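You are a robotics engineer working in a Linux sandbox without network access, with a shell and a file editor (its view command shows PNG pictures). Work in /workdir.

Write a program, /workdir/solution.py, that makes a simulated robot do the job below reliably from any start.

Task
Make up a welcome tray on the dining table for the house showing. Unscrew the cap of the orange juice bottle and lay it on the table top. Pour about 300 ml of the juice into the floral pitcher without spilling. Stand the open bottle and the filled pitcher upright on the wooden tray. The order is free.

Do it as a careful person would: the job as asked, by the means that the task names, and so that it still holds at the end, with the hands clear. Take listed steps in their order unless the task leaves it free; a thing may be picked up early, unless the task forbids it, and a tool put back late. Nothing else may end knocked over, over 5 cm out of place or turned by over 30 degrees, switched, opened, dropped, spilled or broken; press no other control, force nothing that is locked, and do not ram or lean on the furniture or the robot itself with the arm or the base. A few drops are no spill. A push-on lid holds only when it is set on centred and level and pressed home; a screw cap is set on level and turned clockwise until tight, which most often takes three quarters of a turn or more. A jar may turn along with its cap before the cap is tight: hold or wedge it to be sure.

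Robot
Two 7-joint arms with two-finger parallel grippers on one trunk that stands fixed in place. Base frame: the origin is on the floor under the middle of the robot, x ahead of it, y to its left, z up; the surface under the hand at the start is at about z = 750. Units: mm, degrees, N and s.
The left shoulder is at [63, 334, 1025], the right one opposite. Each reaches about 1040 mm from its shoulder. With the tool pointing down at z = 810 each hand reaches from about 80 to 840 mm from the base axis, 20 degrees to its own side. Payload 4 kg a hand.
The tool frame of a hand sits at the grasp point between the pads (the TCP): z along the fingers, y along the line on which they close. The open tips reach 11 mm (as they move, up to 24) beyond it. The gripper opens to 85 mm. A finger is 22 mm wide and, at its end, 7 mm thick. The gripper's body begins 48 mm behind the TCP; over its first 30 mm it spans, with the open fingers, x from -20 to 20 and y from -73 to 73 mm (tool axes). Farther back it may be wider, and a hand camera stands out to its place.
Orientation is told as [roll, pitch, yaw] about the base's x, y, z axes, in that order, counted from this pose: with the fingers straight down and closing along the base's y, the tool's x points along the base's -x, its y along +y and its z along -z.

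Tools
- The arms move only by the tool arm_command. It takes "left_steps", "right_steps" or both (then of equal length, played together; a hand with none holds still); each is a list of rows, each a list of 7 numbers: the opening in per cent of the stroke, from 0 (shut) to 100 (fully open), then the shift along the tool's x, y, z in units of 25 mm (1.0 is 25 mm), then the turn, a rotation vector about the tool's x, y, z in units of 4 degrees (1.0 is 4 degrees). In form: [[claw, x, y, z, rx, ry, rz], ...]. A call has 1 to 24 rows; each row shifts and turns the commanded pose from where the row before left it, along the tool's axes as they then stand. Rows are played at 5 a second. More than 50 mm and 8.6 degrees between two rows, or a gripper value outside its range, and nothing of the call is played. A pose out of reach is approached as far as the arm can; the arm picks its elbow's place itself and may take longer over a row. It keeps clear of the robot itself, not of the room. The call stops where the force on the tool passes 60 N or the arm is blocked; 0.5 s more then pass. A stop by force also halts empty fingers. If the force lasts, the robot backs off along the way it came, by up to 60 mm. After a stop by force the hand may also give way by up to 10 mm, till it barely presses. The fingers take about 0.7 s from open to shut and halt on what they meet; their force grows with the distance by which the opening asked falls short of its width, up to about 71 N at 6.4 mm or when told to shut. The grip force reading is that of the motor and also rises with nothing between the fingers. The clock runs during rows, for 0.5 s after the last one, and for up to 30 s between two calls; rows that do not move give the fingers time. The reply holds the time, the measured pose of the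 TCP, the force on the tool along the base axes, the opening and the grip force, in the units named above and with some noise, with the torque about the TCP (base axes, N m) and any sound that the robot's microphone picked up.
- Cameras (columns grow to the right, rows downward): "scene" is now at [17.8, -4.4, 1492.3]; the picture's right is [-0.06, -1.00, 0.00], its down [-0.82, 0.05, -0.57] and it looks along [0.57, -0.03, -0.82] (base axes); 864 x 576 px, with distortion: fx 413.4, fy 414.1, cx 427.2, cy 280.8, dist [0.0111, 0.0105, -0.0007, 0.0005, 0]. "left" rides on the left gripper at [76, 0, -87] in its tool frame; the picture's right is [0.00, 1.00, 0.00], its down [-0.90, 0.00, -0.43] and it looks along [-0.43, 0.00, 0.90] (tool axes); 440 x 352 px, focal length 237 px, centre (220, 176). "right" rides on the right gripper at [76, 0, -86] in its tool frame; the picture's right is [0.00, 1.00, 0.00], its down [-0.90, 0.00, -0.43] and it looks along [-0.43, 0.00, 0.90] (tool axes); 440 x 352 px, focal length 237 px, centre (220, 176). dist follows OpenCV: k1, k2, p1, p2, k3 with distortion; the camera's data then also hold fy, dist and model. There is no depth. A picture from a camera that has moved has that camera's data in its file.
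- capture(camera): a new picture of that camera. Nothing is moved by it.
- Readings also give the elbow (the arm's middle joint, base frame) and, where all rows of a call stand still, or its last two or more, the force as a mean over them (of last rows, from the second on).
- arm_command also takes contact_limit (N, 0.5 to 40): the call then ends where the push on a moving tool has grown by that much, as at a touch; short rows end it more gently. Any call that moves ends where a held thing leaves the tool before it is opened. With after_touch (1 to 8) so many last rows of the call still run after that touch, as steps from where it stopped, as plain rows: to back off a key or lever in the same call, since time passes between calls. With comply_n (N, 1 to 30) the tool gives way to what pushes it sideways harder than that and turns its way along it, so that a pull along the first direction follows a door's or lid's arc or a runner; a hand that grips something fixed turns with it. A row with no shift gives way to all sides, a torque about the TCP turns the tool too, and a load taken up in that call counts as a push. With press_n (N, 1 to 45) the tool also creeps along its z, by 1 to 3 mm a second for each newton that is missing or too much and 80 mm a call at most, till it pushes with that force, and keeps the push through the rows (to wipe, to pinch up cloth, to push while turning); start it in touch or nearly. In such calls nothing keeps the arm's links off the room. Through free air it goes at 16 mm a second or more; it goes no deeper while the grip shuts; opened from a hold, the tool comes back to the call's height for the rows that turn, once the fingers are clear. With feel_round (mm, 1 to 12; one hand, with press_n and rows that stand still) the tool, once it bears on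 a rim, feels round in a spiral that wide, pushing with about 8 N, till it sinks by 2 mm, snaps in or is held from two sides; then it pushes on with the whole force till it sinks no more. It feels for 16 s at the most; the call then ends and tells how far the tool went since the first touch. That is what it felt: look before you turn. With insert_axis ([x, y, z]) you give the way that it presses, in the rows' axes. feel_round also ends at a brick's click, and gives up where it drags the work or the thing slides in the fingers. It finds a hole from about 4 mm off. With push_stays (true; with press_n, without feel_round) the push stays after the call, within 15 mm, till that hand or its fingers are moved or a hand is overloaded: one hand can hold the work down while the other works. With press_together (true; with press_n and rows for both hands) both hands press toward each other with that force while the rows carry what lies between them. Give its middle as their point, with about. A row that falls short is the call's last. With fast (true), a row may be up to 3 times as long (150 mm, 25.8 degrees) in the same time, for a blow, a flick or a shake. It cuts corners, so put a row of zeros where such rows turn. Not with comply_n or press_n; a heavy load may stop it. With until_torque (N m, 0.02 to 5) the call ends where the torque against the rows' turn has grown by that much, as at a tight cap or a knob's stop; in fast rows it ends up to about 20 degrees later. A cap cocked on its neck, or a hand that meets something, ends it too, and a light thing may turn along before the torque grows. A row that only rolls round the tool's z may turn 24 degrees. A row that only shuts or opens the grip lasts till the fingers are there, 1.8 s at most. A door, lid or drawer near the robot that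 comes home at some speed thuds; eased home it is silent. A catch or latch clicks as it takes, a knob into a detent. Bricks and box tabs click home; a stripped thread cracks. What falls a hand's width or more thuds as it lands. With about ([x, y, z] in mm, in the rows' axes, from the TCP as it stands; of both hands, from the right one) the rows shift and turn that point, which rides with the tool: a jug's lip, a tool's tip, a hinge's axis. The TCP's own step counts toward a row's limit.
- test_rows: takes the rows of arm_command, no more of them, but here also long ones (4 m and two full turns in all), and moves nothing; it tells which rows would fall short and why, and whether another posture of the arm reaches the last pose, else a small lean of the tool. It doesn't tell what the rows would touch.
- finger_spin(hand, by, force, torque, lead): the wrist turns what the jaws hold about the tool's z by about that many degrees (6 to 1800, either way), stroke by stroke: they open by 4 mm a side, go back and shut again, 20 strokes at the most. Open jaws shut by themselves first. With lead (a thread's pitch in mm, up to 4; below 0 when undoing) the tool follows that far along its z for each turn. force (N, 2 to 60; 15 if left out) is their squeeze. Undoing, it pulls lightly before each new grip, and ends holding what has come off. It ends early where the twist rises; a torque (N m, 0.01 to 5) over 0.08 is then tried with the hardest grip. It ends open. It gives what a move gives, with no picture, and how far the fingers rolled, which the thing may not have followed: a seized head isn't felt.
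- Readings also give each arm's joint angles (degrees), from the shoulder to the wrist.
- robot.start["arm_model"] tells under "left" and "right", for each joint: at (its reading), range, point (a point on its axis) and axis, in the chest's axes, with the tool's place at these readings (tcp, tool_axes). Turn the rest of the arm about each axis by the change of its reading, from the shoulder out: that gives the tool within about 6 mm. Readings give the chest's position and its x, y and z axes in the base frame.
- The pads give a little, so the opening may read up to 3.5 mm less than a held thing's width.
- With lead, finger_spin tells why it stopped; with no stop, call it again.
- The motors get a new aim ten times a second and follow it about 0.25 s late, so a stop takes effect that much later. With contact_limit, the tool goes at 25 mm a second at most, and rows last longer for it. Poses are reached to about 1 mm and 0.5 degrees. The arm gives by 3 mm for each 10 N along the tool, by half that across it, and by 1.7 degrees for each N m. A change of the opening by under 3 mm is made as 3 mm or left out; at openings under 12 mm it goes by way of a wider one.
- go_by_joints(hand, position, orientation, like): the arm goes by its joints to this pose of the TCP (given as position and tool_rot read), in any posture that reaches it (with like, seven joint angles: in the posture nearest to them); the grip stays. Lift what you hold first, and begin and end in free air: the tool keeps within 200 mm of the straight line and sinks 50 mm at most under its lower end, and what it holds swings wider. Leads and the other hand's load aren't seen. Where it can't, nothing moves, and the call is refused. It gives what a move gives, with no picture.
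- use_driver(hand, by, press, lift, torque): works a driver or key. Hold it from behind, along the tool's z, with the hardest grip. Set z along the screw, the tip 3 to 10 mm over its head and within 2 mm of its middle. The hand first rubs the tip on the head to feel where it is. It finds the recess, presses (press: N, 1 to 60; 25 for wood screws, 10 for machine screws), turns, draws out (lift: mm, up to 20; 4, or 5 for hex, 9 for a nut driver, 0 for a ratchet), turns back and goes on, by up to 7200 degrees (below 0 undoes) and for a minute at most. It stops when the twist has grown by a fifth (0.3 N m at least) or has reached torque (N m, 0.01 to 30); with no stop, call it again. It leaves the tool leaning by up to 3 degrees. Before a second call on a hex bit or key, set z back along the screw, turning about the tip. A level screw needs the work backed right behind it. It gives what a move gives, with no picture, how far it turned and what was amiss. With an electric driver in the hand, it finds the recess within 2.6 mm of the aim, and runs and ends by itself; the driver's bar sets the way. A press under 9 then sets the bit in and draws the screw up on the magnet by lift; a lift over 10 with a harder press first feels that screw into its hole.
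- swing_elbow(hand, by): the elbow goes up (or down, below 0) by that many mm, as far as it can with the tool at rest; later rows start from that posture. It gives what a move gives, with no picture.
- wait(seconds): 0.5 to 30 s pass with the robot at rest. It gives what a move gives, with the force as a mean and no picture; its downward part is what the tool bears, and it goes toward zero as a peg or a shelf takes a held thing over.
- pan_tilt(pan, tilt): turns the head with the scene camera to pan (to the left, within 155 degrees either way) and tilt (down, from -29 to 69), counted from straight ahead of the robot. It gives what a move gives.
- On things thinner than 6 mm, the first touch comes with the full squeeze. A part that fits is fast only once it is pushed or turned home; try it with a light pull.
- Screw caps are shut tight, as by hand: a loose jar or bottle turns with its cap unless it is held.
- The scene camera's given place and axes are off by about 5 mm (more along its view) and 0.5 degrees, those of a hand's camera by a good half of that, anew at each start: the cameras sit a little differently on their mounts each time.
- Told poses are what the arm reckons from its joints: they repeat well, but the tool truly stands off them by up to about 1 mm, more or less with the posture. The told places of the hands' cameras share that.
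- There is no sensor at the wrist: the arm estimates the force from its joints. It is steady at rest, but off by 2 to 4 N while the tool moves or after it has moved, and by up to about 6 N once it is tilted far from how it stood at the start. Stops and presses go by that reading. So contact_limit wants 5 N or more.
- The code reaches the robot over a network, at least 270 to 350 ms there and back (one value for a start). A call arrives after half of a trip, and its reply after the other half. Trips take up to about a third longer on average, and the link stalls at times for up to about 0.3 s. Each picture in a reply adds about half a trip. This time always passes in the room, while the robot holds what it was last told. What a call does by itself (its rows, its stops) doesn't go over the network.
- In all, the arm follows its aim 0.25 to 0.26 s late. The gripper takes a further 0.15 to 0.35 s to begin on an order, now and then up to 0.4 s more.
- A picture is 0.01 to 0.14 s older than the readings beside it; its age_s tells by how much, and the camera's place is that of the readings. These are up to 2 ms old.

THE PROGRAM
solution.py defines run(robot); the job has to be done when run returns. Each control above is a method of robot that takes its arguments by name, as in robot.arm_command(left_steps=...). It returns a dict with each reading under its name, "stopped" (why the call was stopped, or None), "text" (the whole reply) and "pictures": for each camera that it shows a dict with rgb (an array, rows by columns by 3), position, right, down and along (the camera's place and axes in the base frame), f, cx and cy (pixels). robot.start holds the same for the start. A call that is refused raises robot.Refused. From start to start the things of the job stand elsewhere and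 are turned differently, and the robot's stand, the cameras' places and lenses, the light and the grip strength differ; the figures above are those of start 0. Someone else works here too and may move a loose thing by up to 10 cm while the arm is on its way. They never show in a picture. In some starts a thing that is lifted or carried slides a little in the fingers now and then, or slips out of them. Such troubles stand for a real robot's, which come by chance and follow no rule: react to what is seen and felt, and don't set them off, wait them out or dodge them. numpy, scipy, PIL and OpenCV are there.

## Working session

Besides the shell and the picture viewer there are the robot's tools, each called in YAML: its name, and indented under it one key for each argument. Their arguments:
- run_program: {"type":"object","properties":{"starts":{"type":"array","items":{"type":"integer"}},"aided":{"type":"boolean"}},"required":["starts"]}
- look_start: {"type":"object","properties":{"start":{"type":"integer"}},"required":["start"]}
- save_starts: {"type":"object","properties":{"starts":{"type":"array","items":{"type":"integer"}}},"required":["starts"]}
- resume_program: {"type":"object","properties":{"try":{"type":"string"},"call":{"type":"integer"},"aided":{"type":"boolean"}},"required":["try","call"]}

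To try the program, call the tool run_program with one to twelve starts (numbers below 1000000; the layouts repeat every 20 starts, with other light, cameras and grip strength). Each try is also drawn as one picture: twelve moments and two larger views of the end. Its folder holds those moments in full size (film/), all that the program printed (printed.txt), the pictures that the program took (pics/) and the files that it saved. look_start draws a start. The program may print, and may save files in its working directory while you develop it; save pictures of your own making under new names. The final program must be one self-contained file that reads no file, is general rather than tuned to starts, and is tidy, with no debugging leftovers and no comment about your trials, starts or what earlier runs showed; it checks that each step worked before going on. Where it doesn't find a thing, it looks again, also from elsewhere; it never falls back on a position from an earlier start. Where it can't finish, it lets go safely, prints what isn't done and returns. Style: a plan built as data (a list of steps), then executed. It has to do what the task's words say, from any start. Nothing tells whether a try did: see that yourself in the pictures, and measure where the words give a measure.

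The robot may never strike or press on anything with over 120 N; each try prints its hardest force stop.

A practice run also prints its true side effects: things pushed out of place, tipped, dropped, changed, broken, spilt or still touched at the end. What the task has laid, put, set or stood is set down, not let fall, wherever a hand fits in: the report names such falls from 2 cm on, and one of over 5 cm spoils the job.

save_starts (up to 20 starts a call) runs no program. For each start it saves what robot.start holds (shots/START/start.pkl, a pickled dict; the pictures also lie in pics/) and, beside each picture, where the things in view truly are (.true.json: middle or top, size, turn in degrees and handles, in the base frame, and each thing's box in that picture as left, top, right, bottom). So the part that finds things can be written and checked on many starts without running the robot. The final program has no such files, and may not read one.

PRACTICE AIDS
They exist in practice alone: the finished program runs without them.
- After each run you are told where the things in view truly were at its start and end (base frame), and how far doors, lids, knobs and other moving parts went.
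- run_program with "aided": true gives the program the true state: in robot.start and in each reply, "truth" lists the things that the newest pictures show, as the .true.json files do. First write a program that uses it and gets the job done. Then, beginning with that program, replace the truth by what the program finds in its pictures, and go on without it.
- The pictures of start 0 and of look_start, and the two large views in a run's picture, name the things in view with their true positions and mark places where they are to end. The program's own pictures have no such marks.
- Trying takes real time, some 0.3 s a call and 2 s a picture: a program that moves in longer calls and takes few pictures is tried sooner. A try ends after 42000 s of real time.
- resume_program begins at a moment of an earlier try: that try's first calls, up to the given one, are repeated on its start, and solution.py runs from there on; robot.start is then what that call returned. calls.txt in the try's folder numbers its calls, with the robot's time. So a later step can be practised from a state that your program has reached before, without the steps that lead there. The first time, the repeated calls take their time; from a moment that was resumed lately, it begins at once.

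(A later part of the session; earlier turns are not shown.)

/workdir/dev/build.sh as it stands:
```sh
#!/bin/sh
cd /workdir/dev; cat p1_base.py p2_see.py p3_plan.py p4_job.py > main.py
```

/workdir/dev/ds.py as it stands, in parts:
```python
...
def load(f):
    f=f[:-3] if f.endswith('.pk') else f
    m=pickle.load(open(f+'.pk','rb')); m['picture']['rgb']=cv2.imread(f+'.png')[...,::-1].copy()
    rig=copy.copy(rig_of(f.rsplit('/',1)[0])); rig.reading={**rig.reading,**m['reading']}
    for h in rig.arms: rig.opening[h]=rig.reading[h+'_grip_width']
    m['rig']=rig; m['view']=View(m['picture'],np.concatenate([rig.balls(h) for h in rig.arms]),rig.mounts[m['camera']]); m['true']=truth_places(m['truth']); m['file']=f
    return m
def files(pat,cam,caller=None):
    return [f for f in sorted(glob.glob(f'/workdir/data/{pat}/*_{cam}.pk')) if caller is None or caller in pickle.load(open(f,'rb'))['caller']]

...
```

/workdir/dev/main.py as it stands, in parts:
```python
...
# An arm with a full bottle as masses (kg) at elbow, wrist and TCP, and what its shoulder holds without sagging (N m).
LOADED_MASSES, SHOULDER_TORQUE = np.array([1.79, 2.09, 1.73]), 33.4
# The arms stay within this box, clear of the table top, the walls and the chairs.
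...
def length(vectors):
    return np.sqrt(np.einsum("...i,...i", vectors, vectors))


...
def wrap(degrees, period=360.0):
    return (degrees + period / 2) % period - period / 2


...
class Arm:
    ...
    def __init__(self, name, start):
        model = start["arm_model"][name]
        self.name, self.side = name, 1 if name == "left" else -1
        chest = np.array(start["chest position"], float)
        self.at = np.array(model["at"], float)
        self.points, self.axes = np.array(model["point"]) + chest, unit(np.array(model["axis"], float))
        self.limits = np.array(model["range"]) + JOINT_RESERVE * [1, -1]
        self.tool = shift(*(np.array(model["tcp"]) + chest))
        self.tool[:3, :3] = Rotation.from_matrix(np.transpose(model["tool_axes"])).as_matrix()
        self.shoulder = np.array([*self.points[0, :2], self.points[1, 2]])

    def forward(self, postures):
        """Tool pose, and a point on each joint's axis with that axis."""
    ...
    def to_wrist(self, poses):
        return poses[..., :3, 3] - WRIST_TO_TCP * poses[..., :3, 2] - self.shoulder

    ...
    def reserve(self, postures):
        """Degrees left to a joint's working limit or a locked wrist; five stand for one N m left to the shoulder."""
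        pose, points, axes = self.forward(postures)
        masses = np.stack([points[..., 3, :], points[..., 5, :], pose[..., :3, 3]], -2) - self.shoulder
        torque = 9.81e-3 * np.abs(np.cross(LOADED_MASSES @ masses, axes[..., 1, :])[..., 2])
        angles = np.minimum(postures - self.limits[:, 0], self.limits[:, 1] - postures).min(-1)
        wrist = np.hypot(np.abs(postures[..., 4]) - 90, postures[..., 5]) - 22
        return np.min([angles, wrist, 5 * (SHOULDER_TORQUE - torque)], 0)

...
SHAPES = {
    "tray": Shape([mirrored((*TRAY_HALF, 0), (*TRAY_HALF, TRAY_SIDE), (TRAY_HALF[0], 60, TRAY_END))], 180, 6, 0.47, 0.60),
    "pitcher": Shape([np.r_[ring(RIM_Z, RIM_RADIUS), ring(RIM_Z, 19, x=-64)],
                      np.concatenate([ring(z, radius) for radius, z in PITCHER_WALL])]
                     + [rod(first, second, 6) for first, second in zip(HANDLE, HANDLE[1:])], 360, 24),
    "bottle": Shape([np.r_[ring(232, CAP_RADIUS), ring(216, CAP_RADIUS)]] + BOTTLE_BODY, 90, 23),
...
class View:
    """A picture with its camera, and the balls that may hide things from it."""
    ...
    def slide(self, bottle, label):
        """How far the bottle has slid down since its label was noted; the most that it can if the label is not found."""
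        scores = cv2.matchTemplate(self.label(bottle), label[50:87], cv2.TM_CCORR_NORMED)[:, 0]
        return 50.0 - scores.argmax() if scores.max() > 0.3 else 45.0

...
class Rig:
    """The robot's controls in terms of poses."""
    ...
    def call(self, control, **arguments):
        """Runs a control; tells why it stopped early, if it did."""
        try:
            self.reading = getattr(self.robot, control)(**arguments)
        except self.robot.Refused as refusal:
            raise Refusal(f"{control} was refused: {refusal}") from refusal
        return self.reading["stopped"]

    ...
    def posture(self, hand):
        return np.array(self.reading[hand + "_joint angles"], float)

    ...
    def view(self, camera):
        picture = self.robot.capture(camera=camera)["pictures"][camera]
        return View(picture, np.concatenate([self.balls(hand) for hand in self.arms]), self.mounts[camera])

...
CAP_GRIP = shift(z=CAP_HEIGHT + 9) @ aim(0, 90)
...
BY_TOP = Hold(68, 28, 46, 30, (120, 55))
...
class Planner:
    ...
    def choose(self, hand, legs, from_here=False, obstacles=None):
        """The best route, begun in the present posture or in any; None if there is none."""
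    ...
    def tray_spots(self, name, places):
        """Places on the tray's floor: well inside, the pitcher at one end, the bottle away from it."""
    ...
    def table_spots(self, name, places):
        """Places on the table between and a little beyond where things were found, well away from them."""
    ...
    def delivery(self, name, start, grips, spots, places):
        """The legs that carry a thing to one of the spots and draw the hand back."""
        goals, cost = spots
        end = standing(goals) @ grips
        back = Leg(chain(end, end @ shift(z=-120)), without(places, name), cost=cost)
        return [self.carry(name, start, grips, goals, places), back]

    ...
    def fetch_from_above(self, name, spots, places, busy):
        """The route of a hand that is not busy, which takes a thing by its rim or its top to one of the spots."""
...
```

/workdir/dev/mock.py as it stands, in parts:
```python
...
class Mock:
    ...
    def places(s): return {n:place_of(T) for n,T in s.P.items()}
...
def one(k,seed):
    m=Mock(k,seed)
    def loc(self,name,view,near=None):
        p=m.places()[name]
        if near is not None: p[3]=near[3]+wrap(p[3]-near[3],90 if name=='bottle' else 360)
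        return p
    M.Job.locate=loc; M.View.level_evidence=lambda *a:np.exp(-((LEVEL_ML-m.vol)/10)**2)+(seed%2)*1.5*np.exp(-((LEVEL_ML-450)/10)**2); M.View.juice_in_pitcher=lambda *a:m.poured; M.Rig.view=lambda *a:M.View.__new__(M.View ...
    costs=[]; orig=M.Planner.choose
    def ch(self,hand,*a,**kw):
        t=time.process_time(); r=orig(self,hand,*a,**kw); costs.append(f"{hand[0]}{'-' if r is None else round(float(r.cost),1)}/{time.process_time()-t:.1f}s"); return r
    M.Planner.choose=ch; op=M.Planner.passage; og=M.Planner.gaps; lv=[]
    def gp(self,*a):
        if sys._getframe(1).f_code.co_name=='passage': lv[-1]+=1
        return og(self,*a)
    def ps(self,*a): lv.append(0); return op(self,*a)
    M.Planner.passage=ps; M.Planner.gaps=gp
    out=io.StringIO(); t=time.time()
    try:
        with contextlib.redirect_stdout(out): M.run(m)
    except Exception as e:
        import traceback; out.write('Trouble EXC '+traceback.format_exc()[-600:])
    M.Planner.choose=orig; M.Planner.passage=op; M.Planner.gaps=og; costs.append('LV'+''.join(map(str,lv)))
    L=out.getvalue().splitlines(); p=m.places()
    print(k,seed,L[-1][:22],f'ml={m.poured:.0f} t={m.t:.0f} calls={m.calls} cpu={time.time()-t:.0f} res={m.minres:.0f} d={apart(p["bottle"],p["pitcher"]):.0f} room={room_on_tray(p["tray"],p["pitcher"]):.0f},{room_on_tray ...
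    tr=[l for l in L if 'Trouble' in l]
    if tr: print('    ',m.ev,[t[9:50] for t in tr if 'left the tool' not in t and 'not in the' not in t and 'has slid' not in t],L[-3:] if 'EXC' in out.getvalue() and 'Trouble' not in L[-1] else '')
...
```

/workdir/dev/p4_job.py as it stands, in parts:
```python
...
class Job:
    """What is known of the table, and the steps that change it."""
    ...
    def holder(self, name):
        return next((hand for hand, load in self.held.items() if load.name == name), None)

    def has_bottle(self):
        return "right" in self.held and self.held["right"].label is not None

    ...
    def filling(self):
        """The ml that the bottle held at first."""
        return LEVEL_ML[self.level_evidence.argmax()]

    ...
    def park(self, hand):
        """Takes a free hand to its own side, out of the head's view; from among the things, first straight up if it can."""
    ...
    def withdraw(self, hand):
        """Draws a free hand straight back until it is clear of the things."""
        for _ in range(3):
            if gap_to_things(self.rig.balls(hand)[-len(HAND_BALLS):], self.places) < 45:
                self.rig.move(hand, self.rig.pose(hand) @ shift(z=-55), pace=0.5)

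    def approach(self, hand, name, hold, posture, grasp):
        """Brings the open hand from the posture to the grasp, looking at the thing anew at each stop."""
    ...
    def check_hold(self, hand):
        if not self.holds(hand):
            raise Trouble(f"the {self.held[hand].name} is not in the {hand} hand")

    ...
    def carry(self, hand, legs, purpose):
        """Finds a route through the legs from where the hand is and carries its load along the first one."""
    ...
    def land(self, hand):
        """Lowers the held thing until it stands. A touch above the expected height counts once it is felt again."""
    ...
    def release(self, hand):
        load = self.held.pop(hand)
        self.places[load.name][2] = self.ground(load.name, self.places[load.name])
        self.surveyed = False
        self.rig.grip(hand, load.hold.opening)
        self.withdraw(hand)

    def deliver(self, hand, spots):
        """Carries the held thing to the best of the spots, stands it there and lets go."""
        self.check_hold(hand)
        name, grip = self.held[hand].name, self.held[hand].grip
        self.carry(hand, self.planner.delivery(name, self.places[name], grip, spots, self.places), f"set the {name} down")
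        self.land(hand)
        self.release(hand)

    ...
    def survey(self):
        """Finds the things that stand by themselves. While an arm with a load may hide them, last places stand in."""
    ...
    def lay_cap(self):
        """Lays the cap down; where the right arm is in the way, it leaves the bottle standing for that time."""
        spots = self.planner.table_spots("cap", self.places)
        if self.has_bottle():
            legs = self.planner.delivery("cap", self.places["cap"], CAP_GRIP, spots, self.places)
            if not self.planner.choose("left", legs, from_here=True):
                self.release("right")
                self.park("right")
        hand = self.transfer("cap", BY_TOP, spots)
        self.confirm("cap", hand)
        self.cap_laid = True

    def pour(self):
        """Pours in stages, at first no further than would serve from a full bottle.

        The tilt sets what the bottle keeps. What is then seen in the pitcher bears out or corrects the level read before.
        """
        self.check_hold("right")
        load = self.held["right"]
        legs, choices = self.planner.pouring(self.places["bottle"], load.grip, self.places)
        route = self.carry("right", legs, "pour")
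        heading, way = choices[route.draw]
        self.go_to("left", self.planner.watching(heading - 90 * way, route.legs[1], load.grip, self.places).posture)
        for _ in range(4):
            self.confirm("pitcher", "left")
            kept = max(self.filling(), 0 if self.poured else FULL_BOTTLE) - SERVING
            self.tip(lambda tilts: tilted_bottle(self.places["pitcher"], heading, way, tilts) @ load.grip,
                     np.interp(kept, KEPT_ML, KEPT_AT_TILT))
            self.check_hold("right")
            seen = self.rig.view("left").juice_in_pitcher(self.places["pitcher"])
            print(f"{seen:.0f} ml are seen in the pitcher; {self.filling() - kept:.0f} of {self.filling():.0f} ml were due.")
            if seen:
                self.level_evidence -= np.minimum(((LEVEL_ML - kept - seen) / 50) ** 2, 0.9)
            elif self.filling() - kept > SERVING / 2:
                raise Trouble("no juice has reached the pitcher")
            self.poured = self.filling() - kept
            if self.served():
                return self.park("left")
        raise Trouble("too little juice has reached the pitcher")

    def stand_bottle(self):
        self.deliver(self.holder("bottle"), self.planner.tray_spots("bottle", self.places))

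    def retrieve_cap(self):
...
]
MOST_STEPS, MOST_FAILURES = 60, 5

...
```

run_program:
  starts: [504,508,509,511,519,604,608,609,611,619,512,516]
  aided: true

```text
start 504: the program ran to its end; ended at 246 s after 106 calls; force stops 0; side effects: none; picture: runs/015_start504/film.png
truly, at the start (base frame, mm): orange juice bottle middle [459.0, 109.0, 866.0], turned 9.0 degrees; dining table top top [670.0, 10.0, 750.0], turned 90.0 degrees; floral pitcher middle [517.0, -197.0, 843.0], turned -105.0 degrees; wooden tray middle [617.0, 382.0, 781.0], turned -13.0 degrees; lid middle [459.0, 109.0, 979.0], turned 9.0 degrees
truly, at the end (base frame, mm): orange juice bottle middle [505.0, 386.0, 875.0], turned -11.0 degrees; dining table top top [670.0, 10.0, 750.0], turned 90.0 degrees; floral pitcher middle [679.0, 316.0, 852.0], turned -142.0 degrees; wooden tray middle [617.0, 382.0, 781.0], turned -13.0 degrees
level 129.5 1.03 next 98.0 0.27 | Done. real 501

start 508: the program ran to its end; ended at 450 s after 199 calls; force stops 0; side effects: none; picture: runs/015_start508/film.png
truly, at the start (base frame, mm): orange juice bottle middle [461.0, -289.0, 866.0], turned 108.0 degrees; dining table top top [670.0, -90.0, 750.0], turned 90.0 degrees; floral pitcher middle [558.0, -13.0, 843.0], turned -177.0 degrees; wooden tray middle [656.0, 243.0, 781.0], turned -178.0 degrees; lid middle [461.0, -289.0, 979.0], turned 108.0 degrees
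truly, at the end (base frame, mm): orange juice bottle middle [557.0, 259.0, 875.0], turned 71.0 degrees; dining table top top [670.0, -90.0, 750.0], turned 90.0 degrees; floral pitcher middle [749.0, 224.0, 852.0], turned -168.0 degrees; wooden tray middle [656.0, 243.0, 781.0], turned -178.0 degrees
Trouble: the left hand did not get through: stopped in row 5 (left hand): the held thing l | level 147.0 0.95 next 114.5 0.15 | Trouble: the bottle has slid in the fingers | Done. real 900

start 509: the program ran to its end; ended at 338 s after 142 calls; force stops 0; side effects: none; picture: runs/015_start509/film.png
truly, at the start (base frame, mm): orange juice bottle middle [394.0, -25.0, 866.0], turned -68.0 degrees; dining table top top [670.0, -40.0, 750.0], turned 90.0 degrees; floral pitcher middle [564.0, -341.0, 843.0], turned -18.0 degrees; wooden tray middle [650.0, 200.0, 781.0], turned 0.0 degrees; lid middle [394.0, -25.0, 979.0], turned -68.0 degrees
truly, at the end (base frame, mm): orange juice bottle middle [516.0, 207.0, 875.0], turned -175.0 degrees; dining table top top [670.0, -40.0, 750.0], turned 90.0 degrees; floral pitcher middle [760.0, 199.0, 852.0], turned -11.0 degrees; wooden tray middle [650.0, 200.0, 781.0], turned 0.0 degrees
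Trouble: the right hand did not get through: stopped in row 5 (right hand): the held thing | Trouble: the left hand did not get through: stopped in row 5 (left hand): the held thing l | level 150.5 1.65 next 88.0 0.53 | Done. real 631

start 511: the program ran to its end; ended at 320 s after 145 calls; force stops 0; side effects: none; picture: runs/015_start511/film.png
truly, at the start (base frame, mm): orange juice bottle middle [388.0, -67.0, 866.0], turned -25.0 degrees; dining table top top [670.0, 10.0, 750.0], turned 90.0 degrees; floral pitcher middle [605.0, -245.0, 843.0], turned -77.0 degrees; wooden tray middle [650.0, 250.0, 781.0], turned 0.0 degrees; lid middle [388.0, -67.0, 979.0], turned -25.0 degrees
truly, at the end (base frame, mm): orange juice bottle middle [542.0, 221.0, 875.0], turned 7.0 degrees; dining table top top [670.0, 10.0, 750.0], turned 90.0 degrees; floral pitcher middle [743.0, 222.0, 852.0], turned -77.0 degrees; wooden tray middle [650.0, 250.0, 781.0], turned 0.0 degrees
Trouble: the pitcher has been moved | level 129.5 1.57 next 116.0 0.71 | Done. real 701

start 519: the program ran to its end; ended at 343 s after 145 calls; force stops 0; side effects: none; picture: runs/015_start519/film.png
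truly, at the start (base frame, mm): orange juice bottle middle [357.0, -5.0, 866.0], turned 148.0 degrees; dining table top top [670.0, 10.0, 750.0], turned 90.0 degrees; floral pitcher middle [584.0, -234.0, 843.0], turned -45.0 degrees; wooden tray middle [593.0, 376.0, 781.0], turned -173.0 degrees; lid middle [357.0, -5.0, 979.0], turned 148.0 degrees
truly, at the end (base frame, mm): orange juice bottle middle [466.0, 309.0, 875.0], turned 111.0 degrees; dining table top top [670.0, 10.0, 750.0], turned 90.0 degrees; floral pitcher middle [521.0, 409.0, 852.0], turned -52.0 degrees; wooden tray middle [593.0, 376.0, 781.0], turned -173.0 degrees
Trouble: the pitcher is not to be seen at its place | level 139.0 1.58 next 113.5 0.27 | Trouble: there is no free way to set the bottle down | Trouble: there is no free way to set the bottle down | Done. real 765

start 604: the program ran to its end; ended at 312 s after 127 calls; force stops 0; side effects: none; picture: runs/015_start604/film.png
truly, at the start (base frame, mm): orange juice bottle middle [459.0, 109.0, 866.0], turned 9.0 degrees; dining table top top [670.0, 10.0, 750.0], turned 90.0 degrees; floral pitcher middle [517.0, -197.0, 843.0], turned -105.0 degrees; wooden tray middle [617.0, 382.0, 781.0], turned -13.0 degrees; lid middle [459.0, 109.0, 979.0], turned 9.0 degrees
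truly, at the end (base frame, mm): orange juice bottle middle [683.0, 310.0, 875.0], turned -25.0 degrees; dining table top top [670.0, 10.0, 750.0], turned 90.0 degrees; floral pitcher middle [507.0, 433.0, 852.0], turned -100.0 degrees; wooden tray middle [617.0, 382.0, 781.0], turned -13.0 degrees
Trouble: the pitcher has been moved | level 148.5 0.93 next 96.0 0.20 | Trouble: the right hand did not get through: it fell short | Trouble: the right hand did not get through: stopped in row 3 (right hand): the arm was bl | Done. real 686

start 608: the program ran to its end; ended at 286 s after 127 calls; force stops 0; side effects: none; picture: runs/015_start608/film.png
truly, at the start (base frame, mm): orange juice bottle middle [461.0, -289.0, 866.0], turned 108.0 degrees; dining table top top [670.0, -90.0, 750.0], turned 90.0 degrees; floral pitcher middle [558.0, -13.0, 843.0], turned -177.0 degrees; wooden tray middle [656.0, 243.0, 781.0], turned -178.0 degrees; lid middle [461.0, -289.0, 979.0], turned 108.0 degrees
truly, at the end (base frame, mm): orange juice bottle middle [566.0, 203.0, 875.0], turned 77.0 degrees; dining table top top [670.0, -90.0, 750.0], turned 90.0 degrees; floral pitcher middle [749.0, 225.0, 852.0], turned -174.0 degrees; wooden tray middle [656.0, 243.0, 781.0], turned -178.0 degrees
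level 120.0 1.01 next 115.5 0.32 | Done. real 627

start 609: the program ran to its end; ended at 263 s after 102 calls; force stops 0; side effects: none; picture: runs/015_start609/film.png
truly, at the start (base frame, mm): orange juice bottle middle [394.0, -25.0, 866.0], turned -68.0 degrees; dining table top top [670.0, -40.0, 750.0], turned 90.0 degrees; floral pitcher middle [564.0, -341.0, 843.0], turned -18.0 degrees; wooden tray middle [650.0, 200.0, 781.0], turned 0.0 degrees; lid middle [394.0, -25.0, 979.0], turned -68.0 degrees
truly, at the end (base frame, mm): orange juice bottle middle [749.0, 158.0, 875.0], turned -112.0 degrees; dining table top top [670.0, -40.0, 750.0], turned 90.0 degrees; floral pitcher middle [579.0, 227.0, 852.0], turned -32.0 degrees; wooden tray middle [650.0, 200.0, 781.0], turned 0.0 degrees
level 110.5 1.38 next 106.0 1.31 | Done. real 531

start 611: the program ran to its end; ended at 309 s after 128 calls; force stops 0; side effects: none; picture: runs/015_start611/film.png
truly, at the start (base frame, mm): orange juice bottle middle [388.0, -67.0, 866.0], turned -25.0 degrees; dining table top top [670.0, 10.0, 750.0], turned 90.0 degrees; floral pitcher middle [605.0, -245.0, 843.0], turned -77.0 degrees; wooden tray middle [650.0, 250.0, 781.0], turned 0.0 degrees; lid middle [388.0, -67.0, 979.0], turned -25.0 degrees
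truly, at the end (base frame, mm): orange juice bottle middle [554.0, 231.0, 875.0], turned -17.0 degrees; dining table top top [670.0, 10.0, 750.0], turned 90.0 degrees; floral pitcher middle [754.0, 228.0, 852.0], turned -79.0 degrees; wooden tray middle [650.0, 250.0, 781.0], turned 0.0 degrees
level 122.0 1.25 next 136.0 0.70 | Done. real 635

start 619: the program ran to its end; ended at 617 s after 278 calls; force stops 0; side effects: none; picture: runs/015_start619/film.png
truly, at the start (base frame, mm): orange juice bottle middle [357.0, -5.0, 866.0], turned 148.0 degrees; dining table top top [670.0, 10.0, 750.0], turned 90.0 degrees; floral pitcher middle [584.0, -234.0, 843.0], turned -45.0 degrees; wooden tray middle [593.0, 376.0, 781.0], turned -173.0 degrees; lid middle [357.0, -5.0, 979.0], turned 148.0 degrees
truly, at the end (base frame, mm): orange juice bottle middle [487.0, 331.0, 875.0], turned 92.0 degrees; dining table top top [670.0, 10.0, 750.0], turned 90.0 degrees; floral pitcher middle [696.0, 337.0, 852.0], turned -49.0 degrees; wooden tray middle [593.0, 376.0, 781.0], turned -173.0 degrees
level 141.0 1.68 next 124.0 0.02 | Trouble: the bottle has slid in the fingers | Trouble: the bottle has slid in the fingers | Trouble: the bottle has slid in the fingers | Trouble: the bottle has slid in the fingers | Done. real 1073

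start 512: the program ran to its end; ended at 276 s after 110 calls; force stops 0; side effects: none; picture: runs/015_start512/film.png
truly, at the start (base frame, mm): orange juice bottle middle [484.0, -215.0, 866.0], turned 14.0 degrees; dining table top top [670.0, -40.0, 750.0], turned 90.0 degrees; floral pitcher middle [624.0, -117.0, 843.0], turned -92.0 degrees; wooden tray middle [650.0, 200.0, 781.0], turned 0.0 degrees; lid middle [484.0, -215.0, 979.0], turned 14.0 degrees
truly, at the end (base frame, mm): orange juice bottle middle [536.0, 174.0, 875.0], turned -13.0 degrees; dining table top top [670.0, -40.0, 750.0], turned 90.0 degrees; floral pitcher middle [733.0, 172.0, 852.0], turned -100.0 degrees; wooden tray middle [650.0, 200.0, 781.0], turned 0.0 degrees
level 122.0 0.96 next 101.5 0.41 | Done. real 602

start 516: the program ran to its end; ended at 307 s after 130 calls; force stops 0; side effects: none; picture: runs/015_start516/film.png
truly, at the start (base frame, mm): orange juice bottle middle [373.0, -188.0, 866.0], turned -107.0 degrees; dining table top top [620.0, -90.0, 750.0], turned 90.0 degrees; floral pitcher middle [565.0, -290.0, 843.0], turned 88.0 degrees; wooden tray middle [600.0, 150.0, 781.0], turned 0.0 degrees; lid middle [373.0, -188.0, 979.0], turned -107.0 degrees
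truly, at the end (base frame, mm): orange juice bottle middle [486.0, 120.0, 875.0], turned -75.0 degrees; dining table top top [620.0, -90.0, 750.0], turned 90.0 degrees; floral pitcher middle [680.0, 147.0, 852.0], turned 119.0 degrees; wooden tray middle [600.0, 150.0, 781.0], turned 0.0 degrees
level 141.0 0.94 next 163.5 0.38 | Done. real 606
```

```bash
cd /workdir; f(){ grep -v "capture\|pan_ti" data/015_start$1/log.txt | sed -E 's/ T=\[[^]]*\]//; s/ like=\[[^]]*\]//' | cut -c1-190; }; echo 604; f 604 | grep -B9 -A7 "Trouble: the right"; echo; echo 619; f 619 | grep -B2 "slid in"; f 508 | grep -B2 "slid in"; echo 519; f 519 | grep -B5 -A3 "not to be seen"; f 519 | grep -A12 "Next: stand the bottle" | grep -v "see "
```

```text
604
tilt 85.5
300 ml are seen in the pitcher; 300 of 713 ml were due.
  104 t=258 go_by_ l p=[ 433  484 1146] w=68.4/0 F=[ 1.8  0.6 -3.5] dq=2 q=[1.5, 15.1, 30.2, 72.3, -3.5, 97.0, 65.2]
  105 t=263 go_by_ l p=[ 291  500 1181] w=68.4/0 F=[ 0.4 -0.9 -0.6] dq=4 q=[21.7, -7.8, 49.5, 86.4, 6.2, 98.5, -11.5]
Next: stand the bottle on the tray
  106 t=265 arm_co r p=[345 436 965] w=67.6/17 F=[-5.4 -3.1 -3.5] held bottle off=[-1.  -0.5  2.4] tilt=0
  107 t=269 arm_co r p=[482 196 966] w=67.6/18 F=[-4.2 -3.8 -3.6] held bottle off=[-1.6  0.1  2.7] tilt=0
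  108 t=273 arm_co r p=[697 296 961] w=67.6/18 F=[-3.3 -4.1 -3.7] held bottle off=[-1.6 -0.1  2.7] tilt=1
  109 t=274 arm_co r p=[696 295 896] w=67.6/18 F=[-2.8 -3.6 -4.5] held bottle off=[-1.9  0.2  2.1] tilt=1
Trouble: the right hand did not get through: it fell short
Next: find the tray, the pitcher and the bottle
     see tray near 0.55 0.83 err [ 8.9  6.1  0.  -0.1]
     see pitcher near 0.73 1.00 err [ 7.6  6.2  0.  -0.4]
Next: stand the bottle on the tray
  112 t=279 arm_co r p=[692 293 908] w=67.6/18 F=[-2.8 -3.3 -4.6] STOP stopped in row 3 (right hand): the arm was blocked held bottle off=[-1.5 -0.3  2.7] tilt=3
Trouble: the right hand did not get through: stopped in row 3 (right hand): the arm was blocked; the commanded pose is now the measured one
Next: find the tray, the pitcher and the bottle
     see tray near 0.56 0.81 err [ 8.2  6.1  0.  -0.1]
     see pitcher near 0.73 1.00 err [ 7.7  6.2  0.  -0.4]
Next: stand the bottle on the tray
  115 t=283 arm_co r p=[689 291 951] w=67.6/18 F=[-3.7 -3.8 -2.6] held bottle off=[-1.4 -0.   2.5] tilt=0
  116 t=285 arm_co r p=[679 309 949] w=67.6/17 F=[-3.1 -3.9 -3.6] held bottle off=[-1.4 -0.4  2.5] tilt=0
  117 t=287 arm_co r p=[681 307 912] w=67.6/18 F=[-2.9 -3.  -2.7] held bottle off=[-1.2 -0.1  2.8] tilt=0

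619
  118 t=285 arm_co r p=[480 348 941] w=67.0/26 F=[ 0.5 -0.4 -5.7] held bottle off=[ -0.7   0.3 -57.5] tilt=0
     slide 44.0 0.34
Trouble: the bottle has slid in the fingers
--
  150 t=346 arm_co r p=[515 330 941] w=67.0/25 F=[ 0.6 -0.1 -6.9] held bottle off=[ -3.5  -0.  -61.5] tilt=4
     slide 45.0 0.22
Trouble: the bottle has slid in the fingers
--
  183 t=412 arm_co r p=[483 387 941] w=67.3/24 F=[-0.3 -2.2 -5.9] held bottle off=[ -0.4  -0.3 -49.4] tilt=0
     slide 45.0 0.23
Trouble: the bottle has slid in the fingers
--
  215 t=475 arm_co r p=[460 294 941] w=67.0/28 F=[ 0.9 -1.2 -6.4] held bottle off=[ -0.6   0.9 -61.6] tilt=1
     slide 45.0 0.24
Trouble: the bottle has slid in the fingers
  137 t=322 arm_co r p=[627 320 942] w=67.1/26 F=[-1.2  0.8 -6.5] held bottle off=[-0.9 -0.4 -5.5] tilt=0
     slide 13.0 0.44
Trouble: the bottle has slid in the fingers
519
     see pitcher near 0.62 1.00 err [ 3.1 -1.7  0.  -0.5]
  10 t=36 arm_co l p=[ 470 -219 1035] w=47.3/0 F=[-0.3  1.3  0.6]
     see pitcher near 0.61 1.00 err [ 1.2 -1.8  0.   0.4]
  12 t=40 arm_co l p=[ 498 -240  976] w=47.3/0 F=[-2.4  2.   1.4] MOVED pitcher [ 584. -234.  843.  -45.    0.] -> [ 506. -195.  843.  -42.    0.]
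     see pitcher near 0.34 0.69 NOT FOUND
Trouble: the pitcher is not to be seen at its place
  14 t=42 arm_co l p=[ 473 -226 1023] w=47.3/0 F=[-0.2  0.9 -0.7]
Next: find the tray, the pitcher and the bottle
  15 t=45 go_by_ l p=[ 548  241 1152] w=47.3/0 F=[ 0.   0.2 -0.8] dq=1 q=[38.2, 13.9, 17.8, 77.8, 19.7, 75.2, -12.8]
Next: stand the bottle on the tray
Trouble: there is no free way to set the bottle down
Next: find the tray, the pitcher and the bottle
Next: stand the bottle on the tray
Trouble: there is no free way to set the bottle down
Next: find the tray, the pitcher and the bottle
Next: stand the bottle on the tray
  133 t=314 arm_co r p=[358 360 956] w=67.2/24 F=[-1.4 -1.5 -5.4] held bottle off=[-0.2  0.5 -2.3] tilt=0
  134 t=316 arm_co r p=[467 304 953] w=67.2/24 F=[-1.7 -1.7 -5.9] held bottle off=[ 0.3  0.5 -1.9] tilt=0
  135 t=319 arm_co r p=[467 305 904] w=67.2/25 F=[-2.2 -1.3 -5.4] held bottle off=[ 0.6  0.7 -2.6] tilt=0
  137 t=324 arm_co r p=[468 305 860] w=67.2/24 F=[-1.2 -2.6 -0.6] STOP stopped in row 21 (right hand): touch held bottle off=[ 0.4  0.6 -2. ] tilt=0
  138 t=327 arm_co r p=[467 304 859] w=84.7/0 F=[-1.3 -1.4  1.3]
  139 t=328 arm_co r p=[482 252 871] w=84.7/0 F=[ 0.  -1.6  1.9]
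  140 t=330 arm_co r p=[498 201 882] w=84.7/0 F=[-1.4 -2.2  1.9]
Next: find the tray, the pitcher and the bottle
  141 t=332 arm_co r p=[ 498  202 1042] w=84.7/0 F=[-1.1 -1.7  2.3]
  142 t=336 go_by_ r p=[ 506 -121 1040] w=84.7/0 F=[-0.6 -0.7  0.9] dq=3 q=[13.9, 24.2, 3.9, 80.9, -24.4, 76.3, 51.6]
  143 t=341 go_by_ r p=[ 290 -500 1180] w=84.7/0 F=[0.8 0.5 0.4] dq=3 q=[22.8, -8.0, 50.6, 86.5, 6.2, 98.6, -11.3]
```

View /workdir/runs/015_start519/film.png

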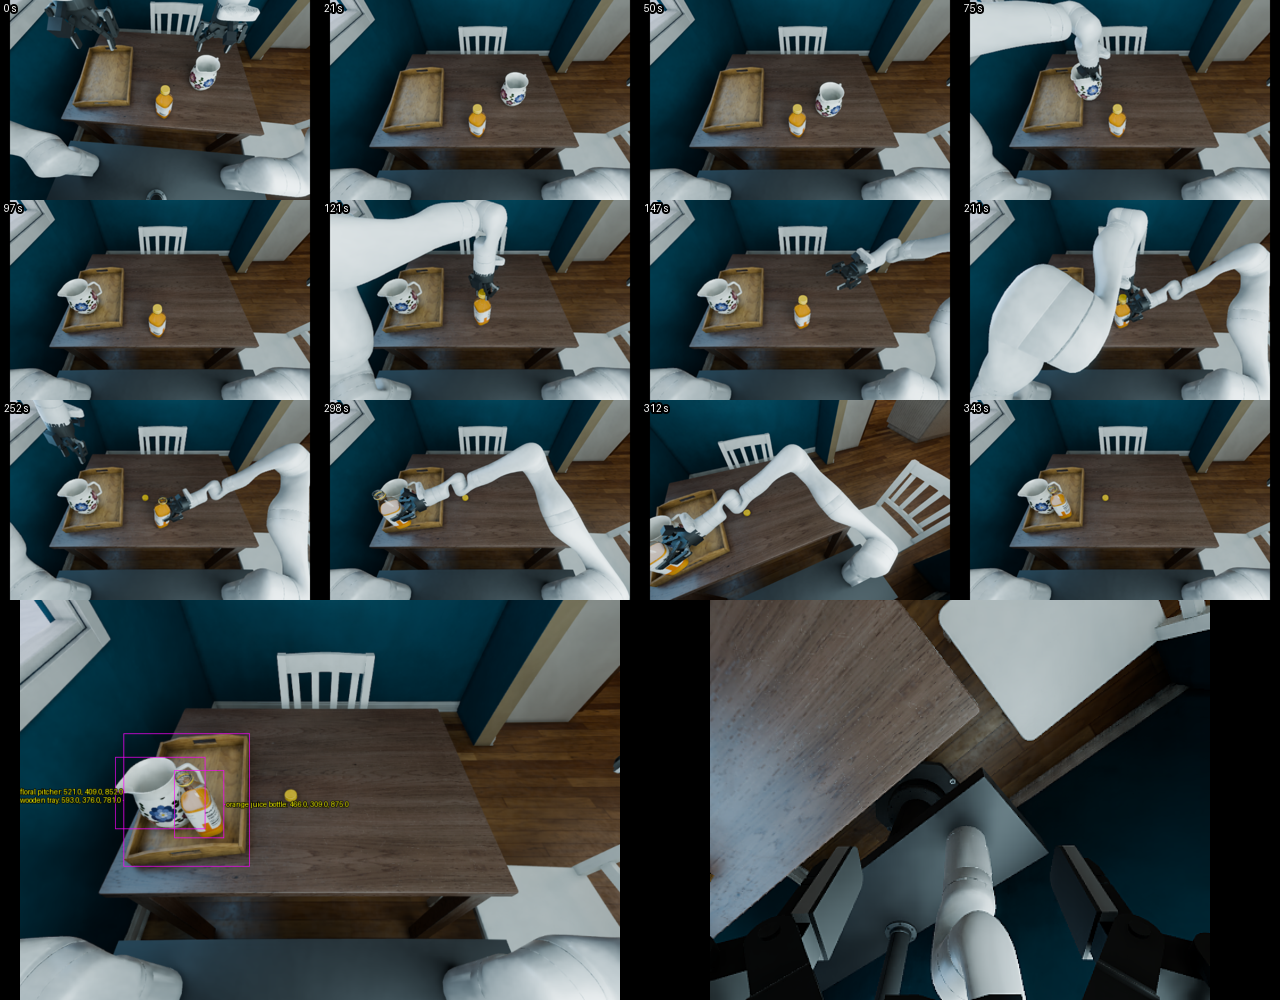

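```bash
cd /workdir/dev; cat > t27.py <<'EOF'
from ds import *
def torque(arm,q):
    pose, points, axes = arm.forward(q)
    masses = np.stack([points[..., 3, :], points[..., 5, :], pose[..., :3, 3]], -2) - arm.shoulder
    return 9.81e-3 * np.abs(np.cross(LOADED_MASSES @ masses, axes[..., 1, :])[..., 2])
for f in files('015_start604','scene')[-6:]:
    m=load(f); rig=m['rig']; arm=rig.arms['right']; q=rig.posture('right'); print(f[-12:],rig.pose('right')[:3,3],q,round(torque(arm,q),1),round(length(arm.to_wrist(rig.pose('right')))))
R=[]
for f in sorted(glob.glob('/workdir/data/01[1-5]*/*_*.pk')):
    m=pickle.load(open(f,'rb'))
    for h,(n,g) in m['held'].items():
        arm=rig.arms[h]; q=np.array(m['reading'][h+'_joint angles']); R.append((round(torque(arm,q),1),h,n,f[14:-3],m['caller'][:3],m['truth'][{'pitcher':'floral pitcher','bottle':'orange juice bottle','cap':'lid'}[n]]['foot_top_z'][0]))
for r in sorted(R,reverse=True)[:14]: print(*r)
EOF
python3 t27.py; cd ..; grep -v "capture\|pan_ti\|see \|go_by" data/015_start619/log.txt | sed -E 's/ T=\[[^]]*\]//' | grep "held bottle\|Next: [up]" | cut -c1-150 | sed -n 8,40p
```

```text
080_scene.pk [459.9 105.8 850.8] [ -4.8  70.2 -34.1 100.  102.3 -47.9 -18.3] 21.9 476
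089_scene.pk [459.9 105.5 850.9] [ -4.9  70.4 -34.1  99.9 102.4 -48.  -18.1] 21.9 475
111_scene.pk [696.  296.1 904. ] [ 32.5  66.9 -19.   72.5   8.7 -33.8  11.7] 33.6 594
114_scene.pk [693.1 293.6 917.5] [ 32.4  64.4 -19.   73.4   7.8 -30.8  11.2] 33.3 591
118_scene.pk [680.6 306.6 911.7] [ 20.8  72.  -37.   68.8  38.2 -25.1   6.1] 32.5 606
127_scene.pk [ 290.  -499.9 1179.6] [ 22.3  -7.8  50.3  86.5   6.2  98.5 -11.4] 4.6 545
33.6 right bottle 015_start604/111_scene ['lookouts', 'survey', 'attempt'] 802.0
33.6 right bottle 014_start404/133_scene ['land', 'deliver', 'stand_bottle'] 805.0
33.3 right bottle 015_start604/114_scene ['lookouts', 'survey', 'attempt'] 810.0
32.7 left cap 014_start407/099_scene ['land', 'deliver', 'transfer'] 796.0
32.5 right bottle 015_start604/118_scene ['land', 'deliver', 'stand_bottle'] 806.0
32.5 right bottle 013_start208/144_left ['pour', 'attempt', 'run'] 856.0
32.4 right bottle 013_start208/138_right ['check_slide', 'carry', 'pour'] 846.0
32.3 right bottle 013_start208/141_left ['pour', 'attempt', 'run'] 847.0
32.2 left cap 012_start201/077_scene ['land', 'deliver', 'lay_cap'] 781.0
32.0 left cap 014_start408/104_scene ['land', 'deliver', 'transfer'] 796.0
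32.0 left cap 013_start214/091_scene ['land', 'deliver', 'transfer'] 795.0
31.9 right bottle 012_start205/085_left ['pour', 'attempt', 'run'] 854.0
31.9 left cap 014_start406/090_scene ['land', 'deliver', 'transfer'] 798.0
31.8 right bottle 015_start508/140_scene ['lookouts', 'survey', 'attempt'] 830.0
Next: put the cap down
  116 t=282 arm_co r p=[480 347 859] w=67.3/26 F=[-0.5 -0.3  5.7] held bottle off=[ 2.  -0.4  0.7] tilt=0
Next: pour 300 ml into the pitcher
  118 t=285 arm_co r p=[480 348 941] w=67.0/26 F=[ 0.5 -0.4 -5.7] held bottle off=[ -0.7   0.3 -57.5] tilt=0
  122 t=291 arm_co r p=[480 348 986] w=67.0/27 F=[-0.5 -1.  -5.7] held bottle off=[  0.   -0.3 -13.4] tilt=0
  123 t=292 arm_co r p=[514 333 986] w=67.0/27 F=[ 1.8  0.1 -7.4] held bottle off=[ -0.7   0.4 -13.6] tilt=0
  124 t=293 arm_co r p=[513 332 948] w=67.0/27 F=[ 1.2 -1.5 -4.7] held bottle off=[ -0.   -0.4 -13.2] tilt=0
  126 t=298 arm_co r p=[514 332 916] w=67.0/27 F=[ 0.6 -2.1 -1.2] STOP stopped in row 17 (right hand): touch held bottle off=[ -0.5   0.1 -13. ] tilt=
  127 t=300 arm_co r p=[514 331 916] w=67.0/26 F=[ 1.8  0.  -1.1] STOP stopped in row 6 (right hand): touch held bottle off=[ -0.4   0.1 -14. ] tilt=0
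  148 t=343 arm_co r p=[514 330 860] w=67.3/26 F=[-2.5 -0.4  4.9] held bottle off=[ 2.  -0.3 -0.2] tilt=0
Next: pour 300 ml into the pitcher
  150 t=346 arm_co r p=[515 330 941] w=67.0/25 F=[ 0.6 -0.1 -6.9] held bottle off=[ -3.5  -0.  -61.5] tilt=4
  154 t=351 arm_co r p=[516 331 987] w=67.0/25 F=[ 0.  -1.2 -6.9] held bottle off=[ -3.   -0.2 -16.1] tilt=3
  155 t=353 arm_co r p=[482 382 988] w=67.0/24 F=[ 0.6  0.1 -5.1] held bottle off=[ -3.7   0.2 -16.2] tilt=3
  156 t=355 arm_co r p=[480 381 949] w=67.0/25 F=[ 0.3 -1.3 -4.8] held bottle off=[ -3.5  -0.3 -16.6] tilt=4
  158 t=359 arm_co r p=[481 382 922] w=67.0/26 F=[-0.4  1.4 -0.6] STOP stopped in row 15 (right hand): touch held bottle off=[ -3.5   0.6 -16.2] tilt=
  159 t=362 arm_co r p=[481 382 922] w=67.0/25 F=[ 0.1  0.5 -1.6] STOP stopped in row 7 (right hand): touch held bottle off=[ -3.3   0.6 -16.3] tilt=4
  181 t=409 arm_co r p=[482 386 860] w=67.0/25 F=[-0.5 -3.2  3.7] held bottle off=[ 1.2  0.1 -0.2] tilt=0
Next: pour 300 ml into the pitcher
  183 t=412 arm_co r p=[483 387 941] w=67.3/24 F=[-0.3 -2.2 -5.9] held bottle off=[ -0.4  -0.3 -49.4] tilt=0
  187 t=417 arm_co r p=[482 386 987] w=67.3/26 F=[-1.2 -1.2 -6.3] held bottle off=[-1.3  0.5 -3.4] tilt=0
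  188 t=420 arm_co r p=[461 296 987] w=67.3/25 F=[ 0.7  0.1 -7.4] held bottle off=[-0.6 -0.3 -4.2] tilt=0
  189 t=421 arm_co r p=[459 296 949] w=67.3/25 F=[ 0.1 -0.5 -7.7] held bottle off=[-0.9 -0.1 -3.7] tilt=0
  191 t=427 arm_co r p=[459 296 908] w=67.3/25 F=[ 0.2 -1.4 -3.6] STOP stopped in row 21 (right hand): touch held bottle off=[-0.7 -0.3 -3.6] tilt=0
  213 t=472 arm_co r p=[461 294 860] w=67.3/26 F=[-0.4 -1.5  1. ] held bottle off=[ 3.1  0.  -0.6] tilt=0
Next: pour 300 ml into the pitcher
  215 t=475 arm_co r p=[460 294 941] w=67.0/28 F=[ 0.9 -1.2 -6.4] held bottle off=[ -0.6   0.9 -61.6] tilt=1
  219 t=480 arm_co r p=[461 295 987] w=67.0/27 F=[ 0.  -0.6 -6.4] held bottle off=[ -0.3   0.6 -15.8] tilt=1
  220 t=484 arm_co r p=[456 408 987] w=67.0/26 F=[-0.1 -2.2 -6.5] held bottle off=[ -0.4   0.9 -16.3] tilt=1
  221 t=485 arm_co r p=[456 407 948] w=67.0/27 F=[ 1.1 -1.4 -5.9] held bottle off=[ -0.9   0.4 -15.9] tilt=1
  223 t=490 arm_co r p=[456 408 921] w=67.0/26 F=[ 0.   0.6 -2.1] STOP stopped in row 16 (right hand): touch held bottle off=[ -0.7   0.2 -16.3] tilt=
  224 t=492 arm_co r p=[456 408 921] w=67.0/27 F=[ 0.4 -0.3 -2.3] STOP stopped in row 6 (right hand): touch held bottle off=[ -0.9   0.2 -16.3] tilt=1
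  246 t=540 arm_co r p=[455 409 860] w=67.0/25 F=[ 0.9 -3.5  1.4] held bottle off=[ 0.1 -0.1 -0. ] tilt=0
```

```bash
cd /workdir/dev; python3 - <<'EOF'
def sub(f, a, b):
    s=open(f).read(); assert s.count(a)==1,(f,a,s.count(a)); open(f,'w').write(s.replace(a,b))
sub('p1_base.py','np.array([1.79, 2.09, 1.73]), 33.4','np.array([1.79, 2.09, 1.73]), 32.2')
sub('p1_base.py','''        self.shoulder = np.array([*self.points[0, :2], self.points[1, 2]])
''','''        self.shoulder, self.masses = np.array([*self.points[0, :2], self.points[1, 2]]), LOADED_MASSES
''')
sub('p1_base.py','''        masses = np.stack([points[..., 3, :], points[..., 5, :], pose[..., :3, 3]], -2) - self.shoulder
        torque = 9.81e-3 * np.abs(np.cross(LOADED_MASSES @ masses, axes[..., 1, :])[..., 2])''','''        levers = np.stack([points[..., 3, :], points[..., 5, :], pose[..., :3, 3]], -2) - self.shoulder
        torque = 9.81e-3 * np.abs(np.cross(self.masses @ levers, axes[..., 1, :])[..., 2])''')
sub('p2_see.py','if scores.max() > 0.3 else 45.0','if scores.max() > 0.3 else 50.0')
sub('p2_see.py','return 50.0 - scores.argmax() if scores.max() > 0.3 else 50.0','return 50.0 - scores.argmax() * (scores.max() > 0.3)')
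sub('p4_job.py','''            self.poured = self.filling() - kept
''','''            self.poured = self.filling() - kept
            self.rig.arms["right"].masses = LOADED_MASSES - [0, 0, self.poured / 1000]
''')
sub('p4_job.py','MOST_STEPS, MOST_FAILURES = 60, 5','MOST_STEPS, MOST_FAILURES = 100, 8')
sub('p4_job.py','''    def deliver(self, hand, spots):
        """Carries the held thing to the best of the spots, stands it there and lets go."""
        self.check_hold(hand)
        name, grip = self.held[hand].name, self.held[hand].grip
        self.carry(hand, self.planner.delivery(name, self.places[name], grip, spots, self.places), f"set the {name} down")
        self.land(hand)
''','''    def delivery(self, hand, spots):
        self.check_hold(hand)
        load = self.held[hand]
        return self.planner.delivery(load.name, self.places[load.name], load.grip, spots, self.places)

    def can_deliver(self, hand, spots):
        return self.planner.choose(hand, self.delivery(hand, spots), from_here=True) is not None

    def deliver(self, hand, spots):
        """Carries the held thing to the best of the spots, stands it there and lets go."""
        self.carry(hand, self.delivery(hand, spots), f"set the {self.held[hand].name} down")
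        self.land(hand)
''')
sub('p4_job.py','''        if self.has_bottle():
            legs = self.planner.delivery("cap", self.places["cap"], CAP_GRIP, spots, self.places)
            if not self.planner.choose("left", legs, from_here=True):
                self.release("right")
                self.park("right")
''','''        if self.has_bottle() and not self.can_deliver("left", spots):
            self.release("right")
            self.park("right")
''')
sub('p4_job.py','''        self.deliver(self.holder("bottle"), self.planner.tray_spots("bottle", self.places))
''','''        """Stands the bottle on the tray; where this hold allows no way there, on the table, to be taken anew."""
        hand, spots = self.holder("bottle"), self.planner.tray_spots("bottle", self.places)
        self.deliver(hand, spots if self.can_deliver(hand, spots) else self.planner.table_spots("bottle", self.places))
''')
sub('mock.py',"""        if near is not None: p[3]=near[3]+wrap(p[3]-near[3],90 if name=='bottle' else 360)
""","""        if view.camera=='scene': p=p+bias+np.r_[m.rng.normal(0,1.5,2),0,m.rng.normal(0,.3 if name=='tray' else 3)]
        if near is not None: p[3]=near[3]+wrap(p[3]-near[3],SHAPES[name].period)
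""")
sub('mock.py',"    m=Mock(k,seed)\n","    m=Mock(k,seed); bias=np.r_[m.rng.normal(0,6,2),0,0]\n    def mkview(self,camera): v=M.View.__new__(M.View); v.camera=camera; return v\n")
sub('mock.py',"M.Rig.view=lambda *a:M.View.__new__(M.View);","M.Rig.view=mkview;")
EOF
cd ..; dev/build.sh; cat > solution.py <<'EOF'
import sys; sys.path.insert(0,'/workdir/dev')
from main import *
def run(robot):
    import pickle
    s=pickle.load(open('/workdir/data/015_start609/start.pk','rb')); now=robot.start
    class R:
        start=s; Refused=robot.Refused
        def __getattr__(self,n): return getattr(robot,n)
    job=Job(R()); job.rig.call('wait',seconds=.5); job.capped=False; job.survey()
    route=job.planner.fetch_from_above('bottle',job.planner.table_spots('bottle',job.places),job.places,())
    job.approach(route.hand,'bottle',BY_TOP,route.posture,route.legs[0][-1]); h=route.hand
    print(job.rig.pose(h).round(2))
    for o in (43,40,37,34,31,28):
        job.rig.grip(h,o); print(o,job.rig.reading[h+'_grip_width'],job.rig.reading[h+'_grip_force'])
    job.rig.grip(h,68); job.withdraw(h)
EOF
```

```text
(no output)
```

resume_program:
  try: "015_start609"
  call: 101
  aided: true

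```text
start 609: the program ran to its end; ended at 302 s after 25 calls; force stops 0; side effects: none; picture: runs/016_start609/film.png
truly, at the start (base frame, mm): orange juice bottle middle [394.0, -25.0, 866.0], turned -68.0 degrees; dining table top top [670.0, -40.0, 750.0], turned 90.0 degrees; floral pitcher middle [564.0, -341.0, 843.0], turned -18.0 degrees; wooden tray middle [650.0, 200.0, 781.0], turned 0.0 degrees; lid middle [394.0, -25.0, 979.0], turned -68.0 degrees
truly, at the end (base frame, mm): orange juice bottle middle [748.0, 158.0, 875.0], turned -113.0 degrees; dining table top top [670.0, -40.0, 750.0], turned 90.0 degrees; floral pitcher middle [579.0, 227.0, 852.0], turned -32.0 degrees; wooden tray middle [650.0, 200.0, 781.0], turned 0.0 degrees; lid middle [583.0, -78.0, 757.0], turned -170.0 degrees
[[ 4.800e-01 -8.300e-01  2.900e-01  7.494e+02]
 [-7.100e-01 -5.600e-01 -4.200e-01  1.577e+02]
 [ 5.100e-01 -0.000e+00 -8.600e-01  9.835e+02]
 [ 0.000e+00  0.000e+00  0.000e+00  1.000e+00]]
43 43.1 0.1
40 40.0 0.2
37 37.2 0.5
34 37.2 15.3
31 37.2 32.0
28 36.7 53.5
```

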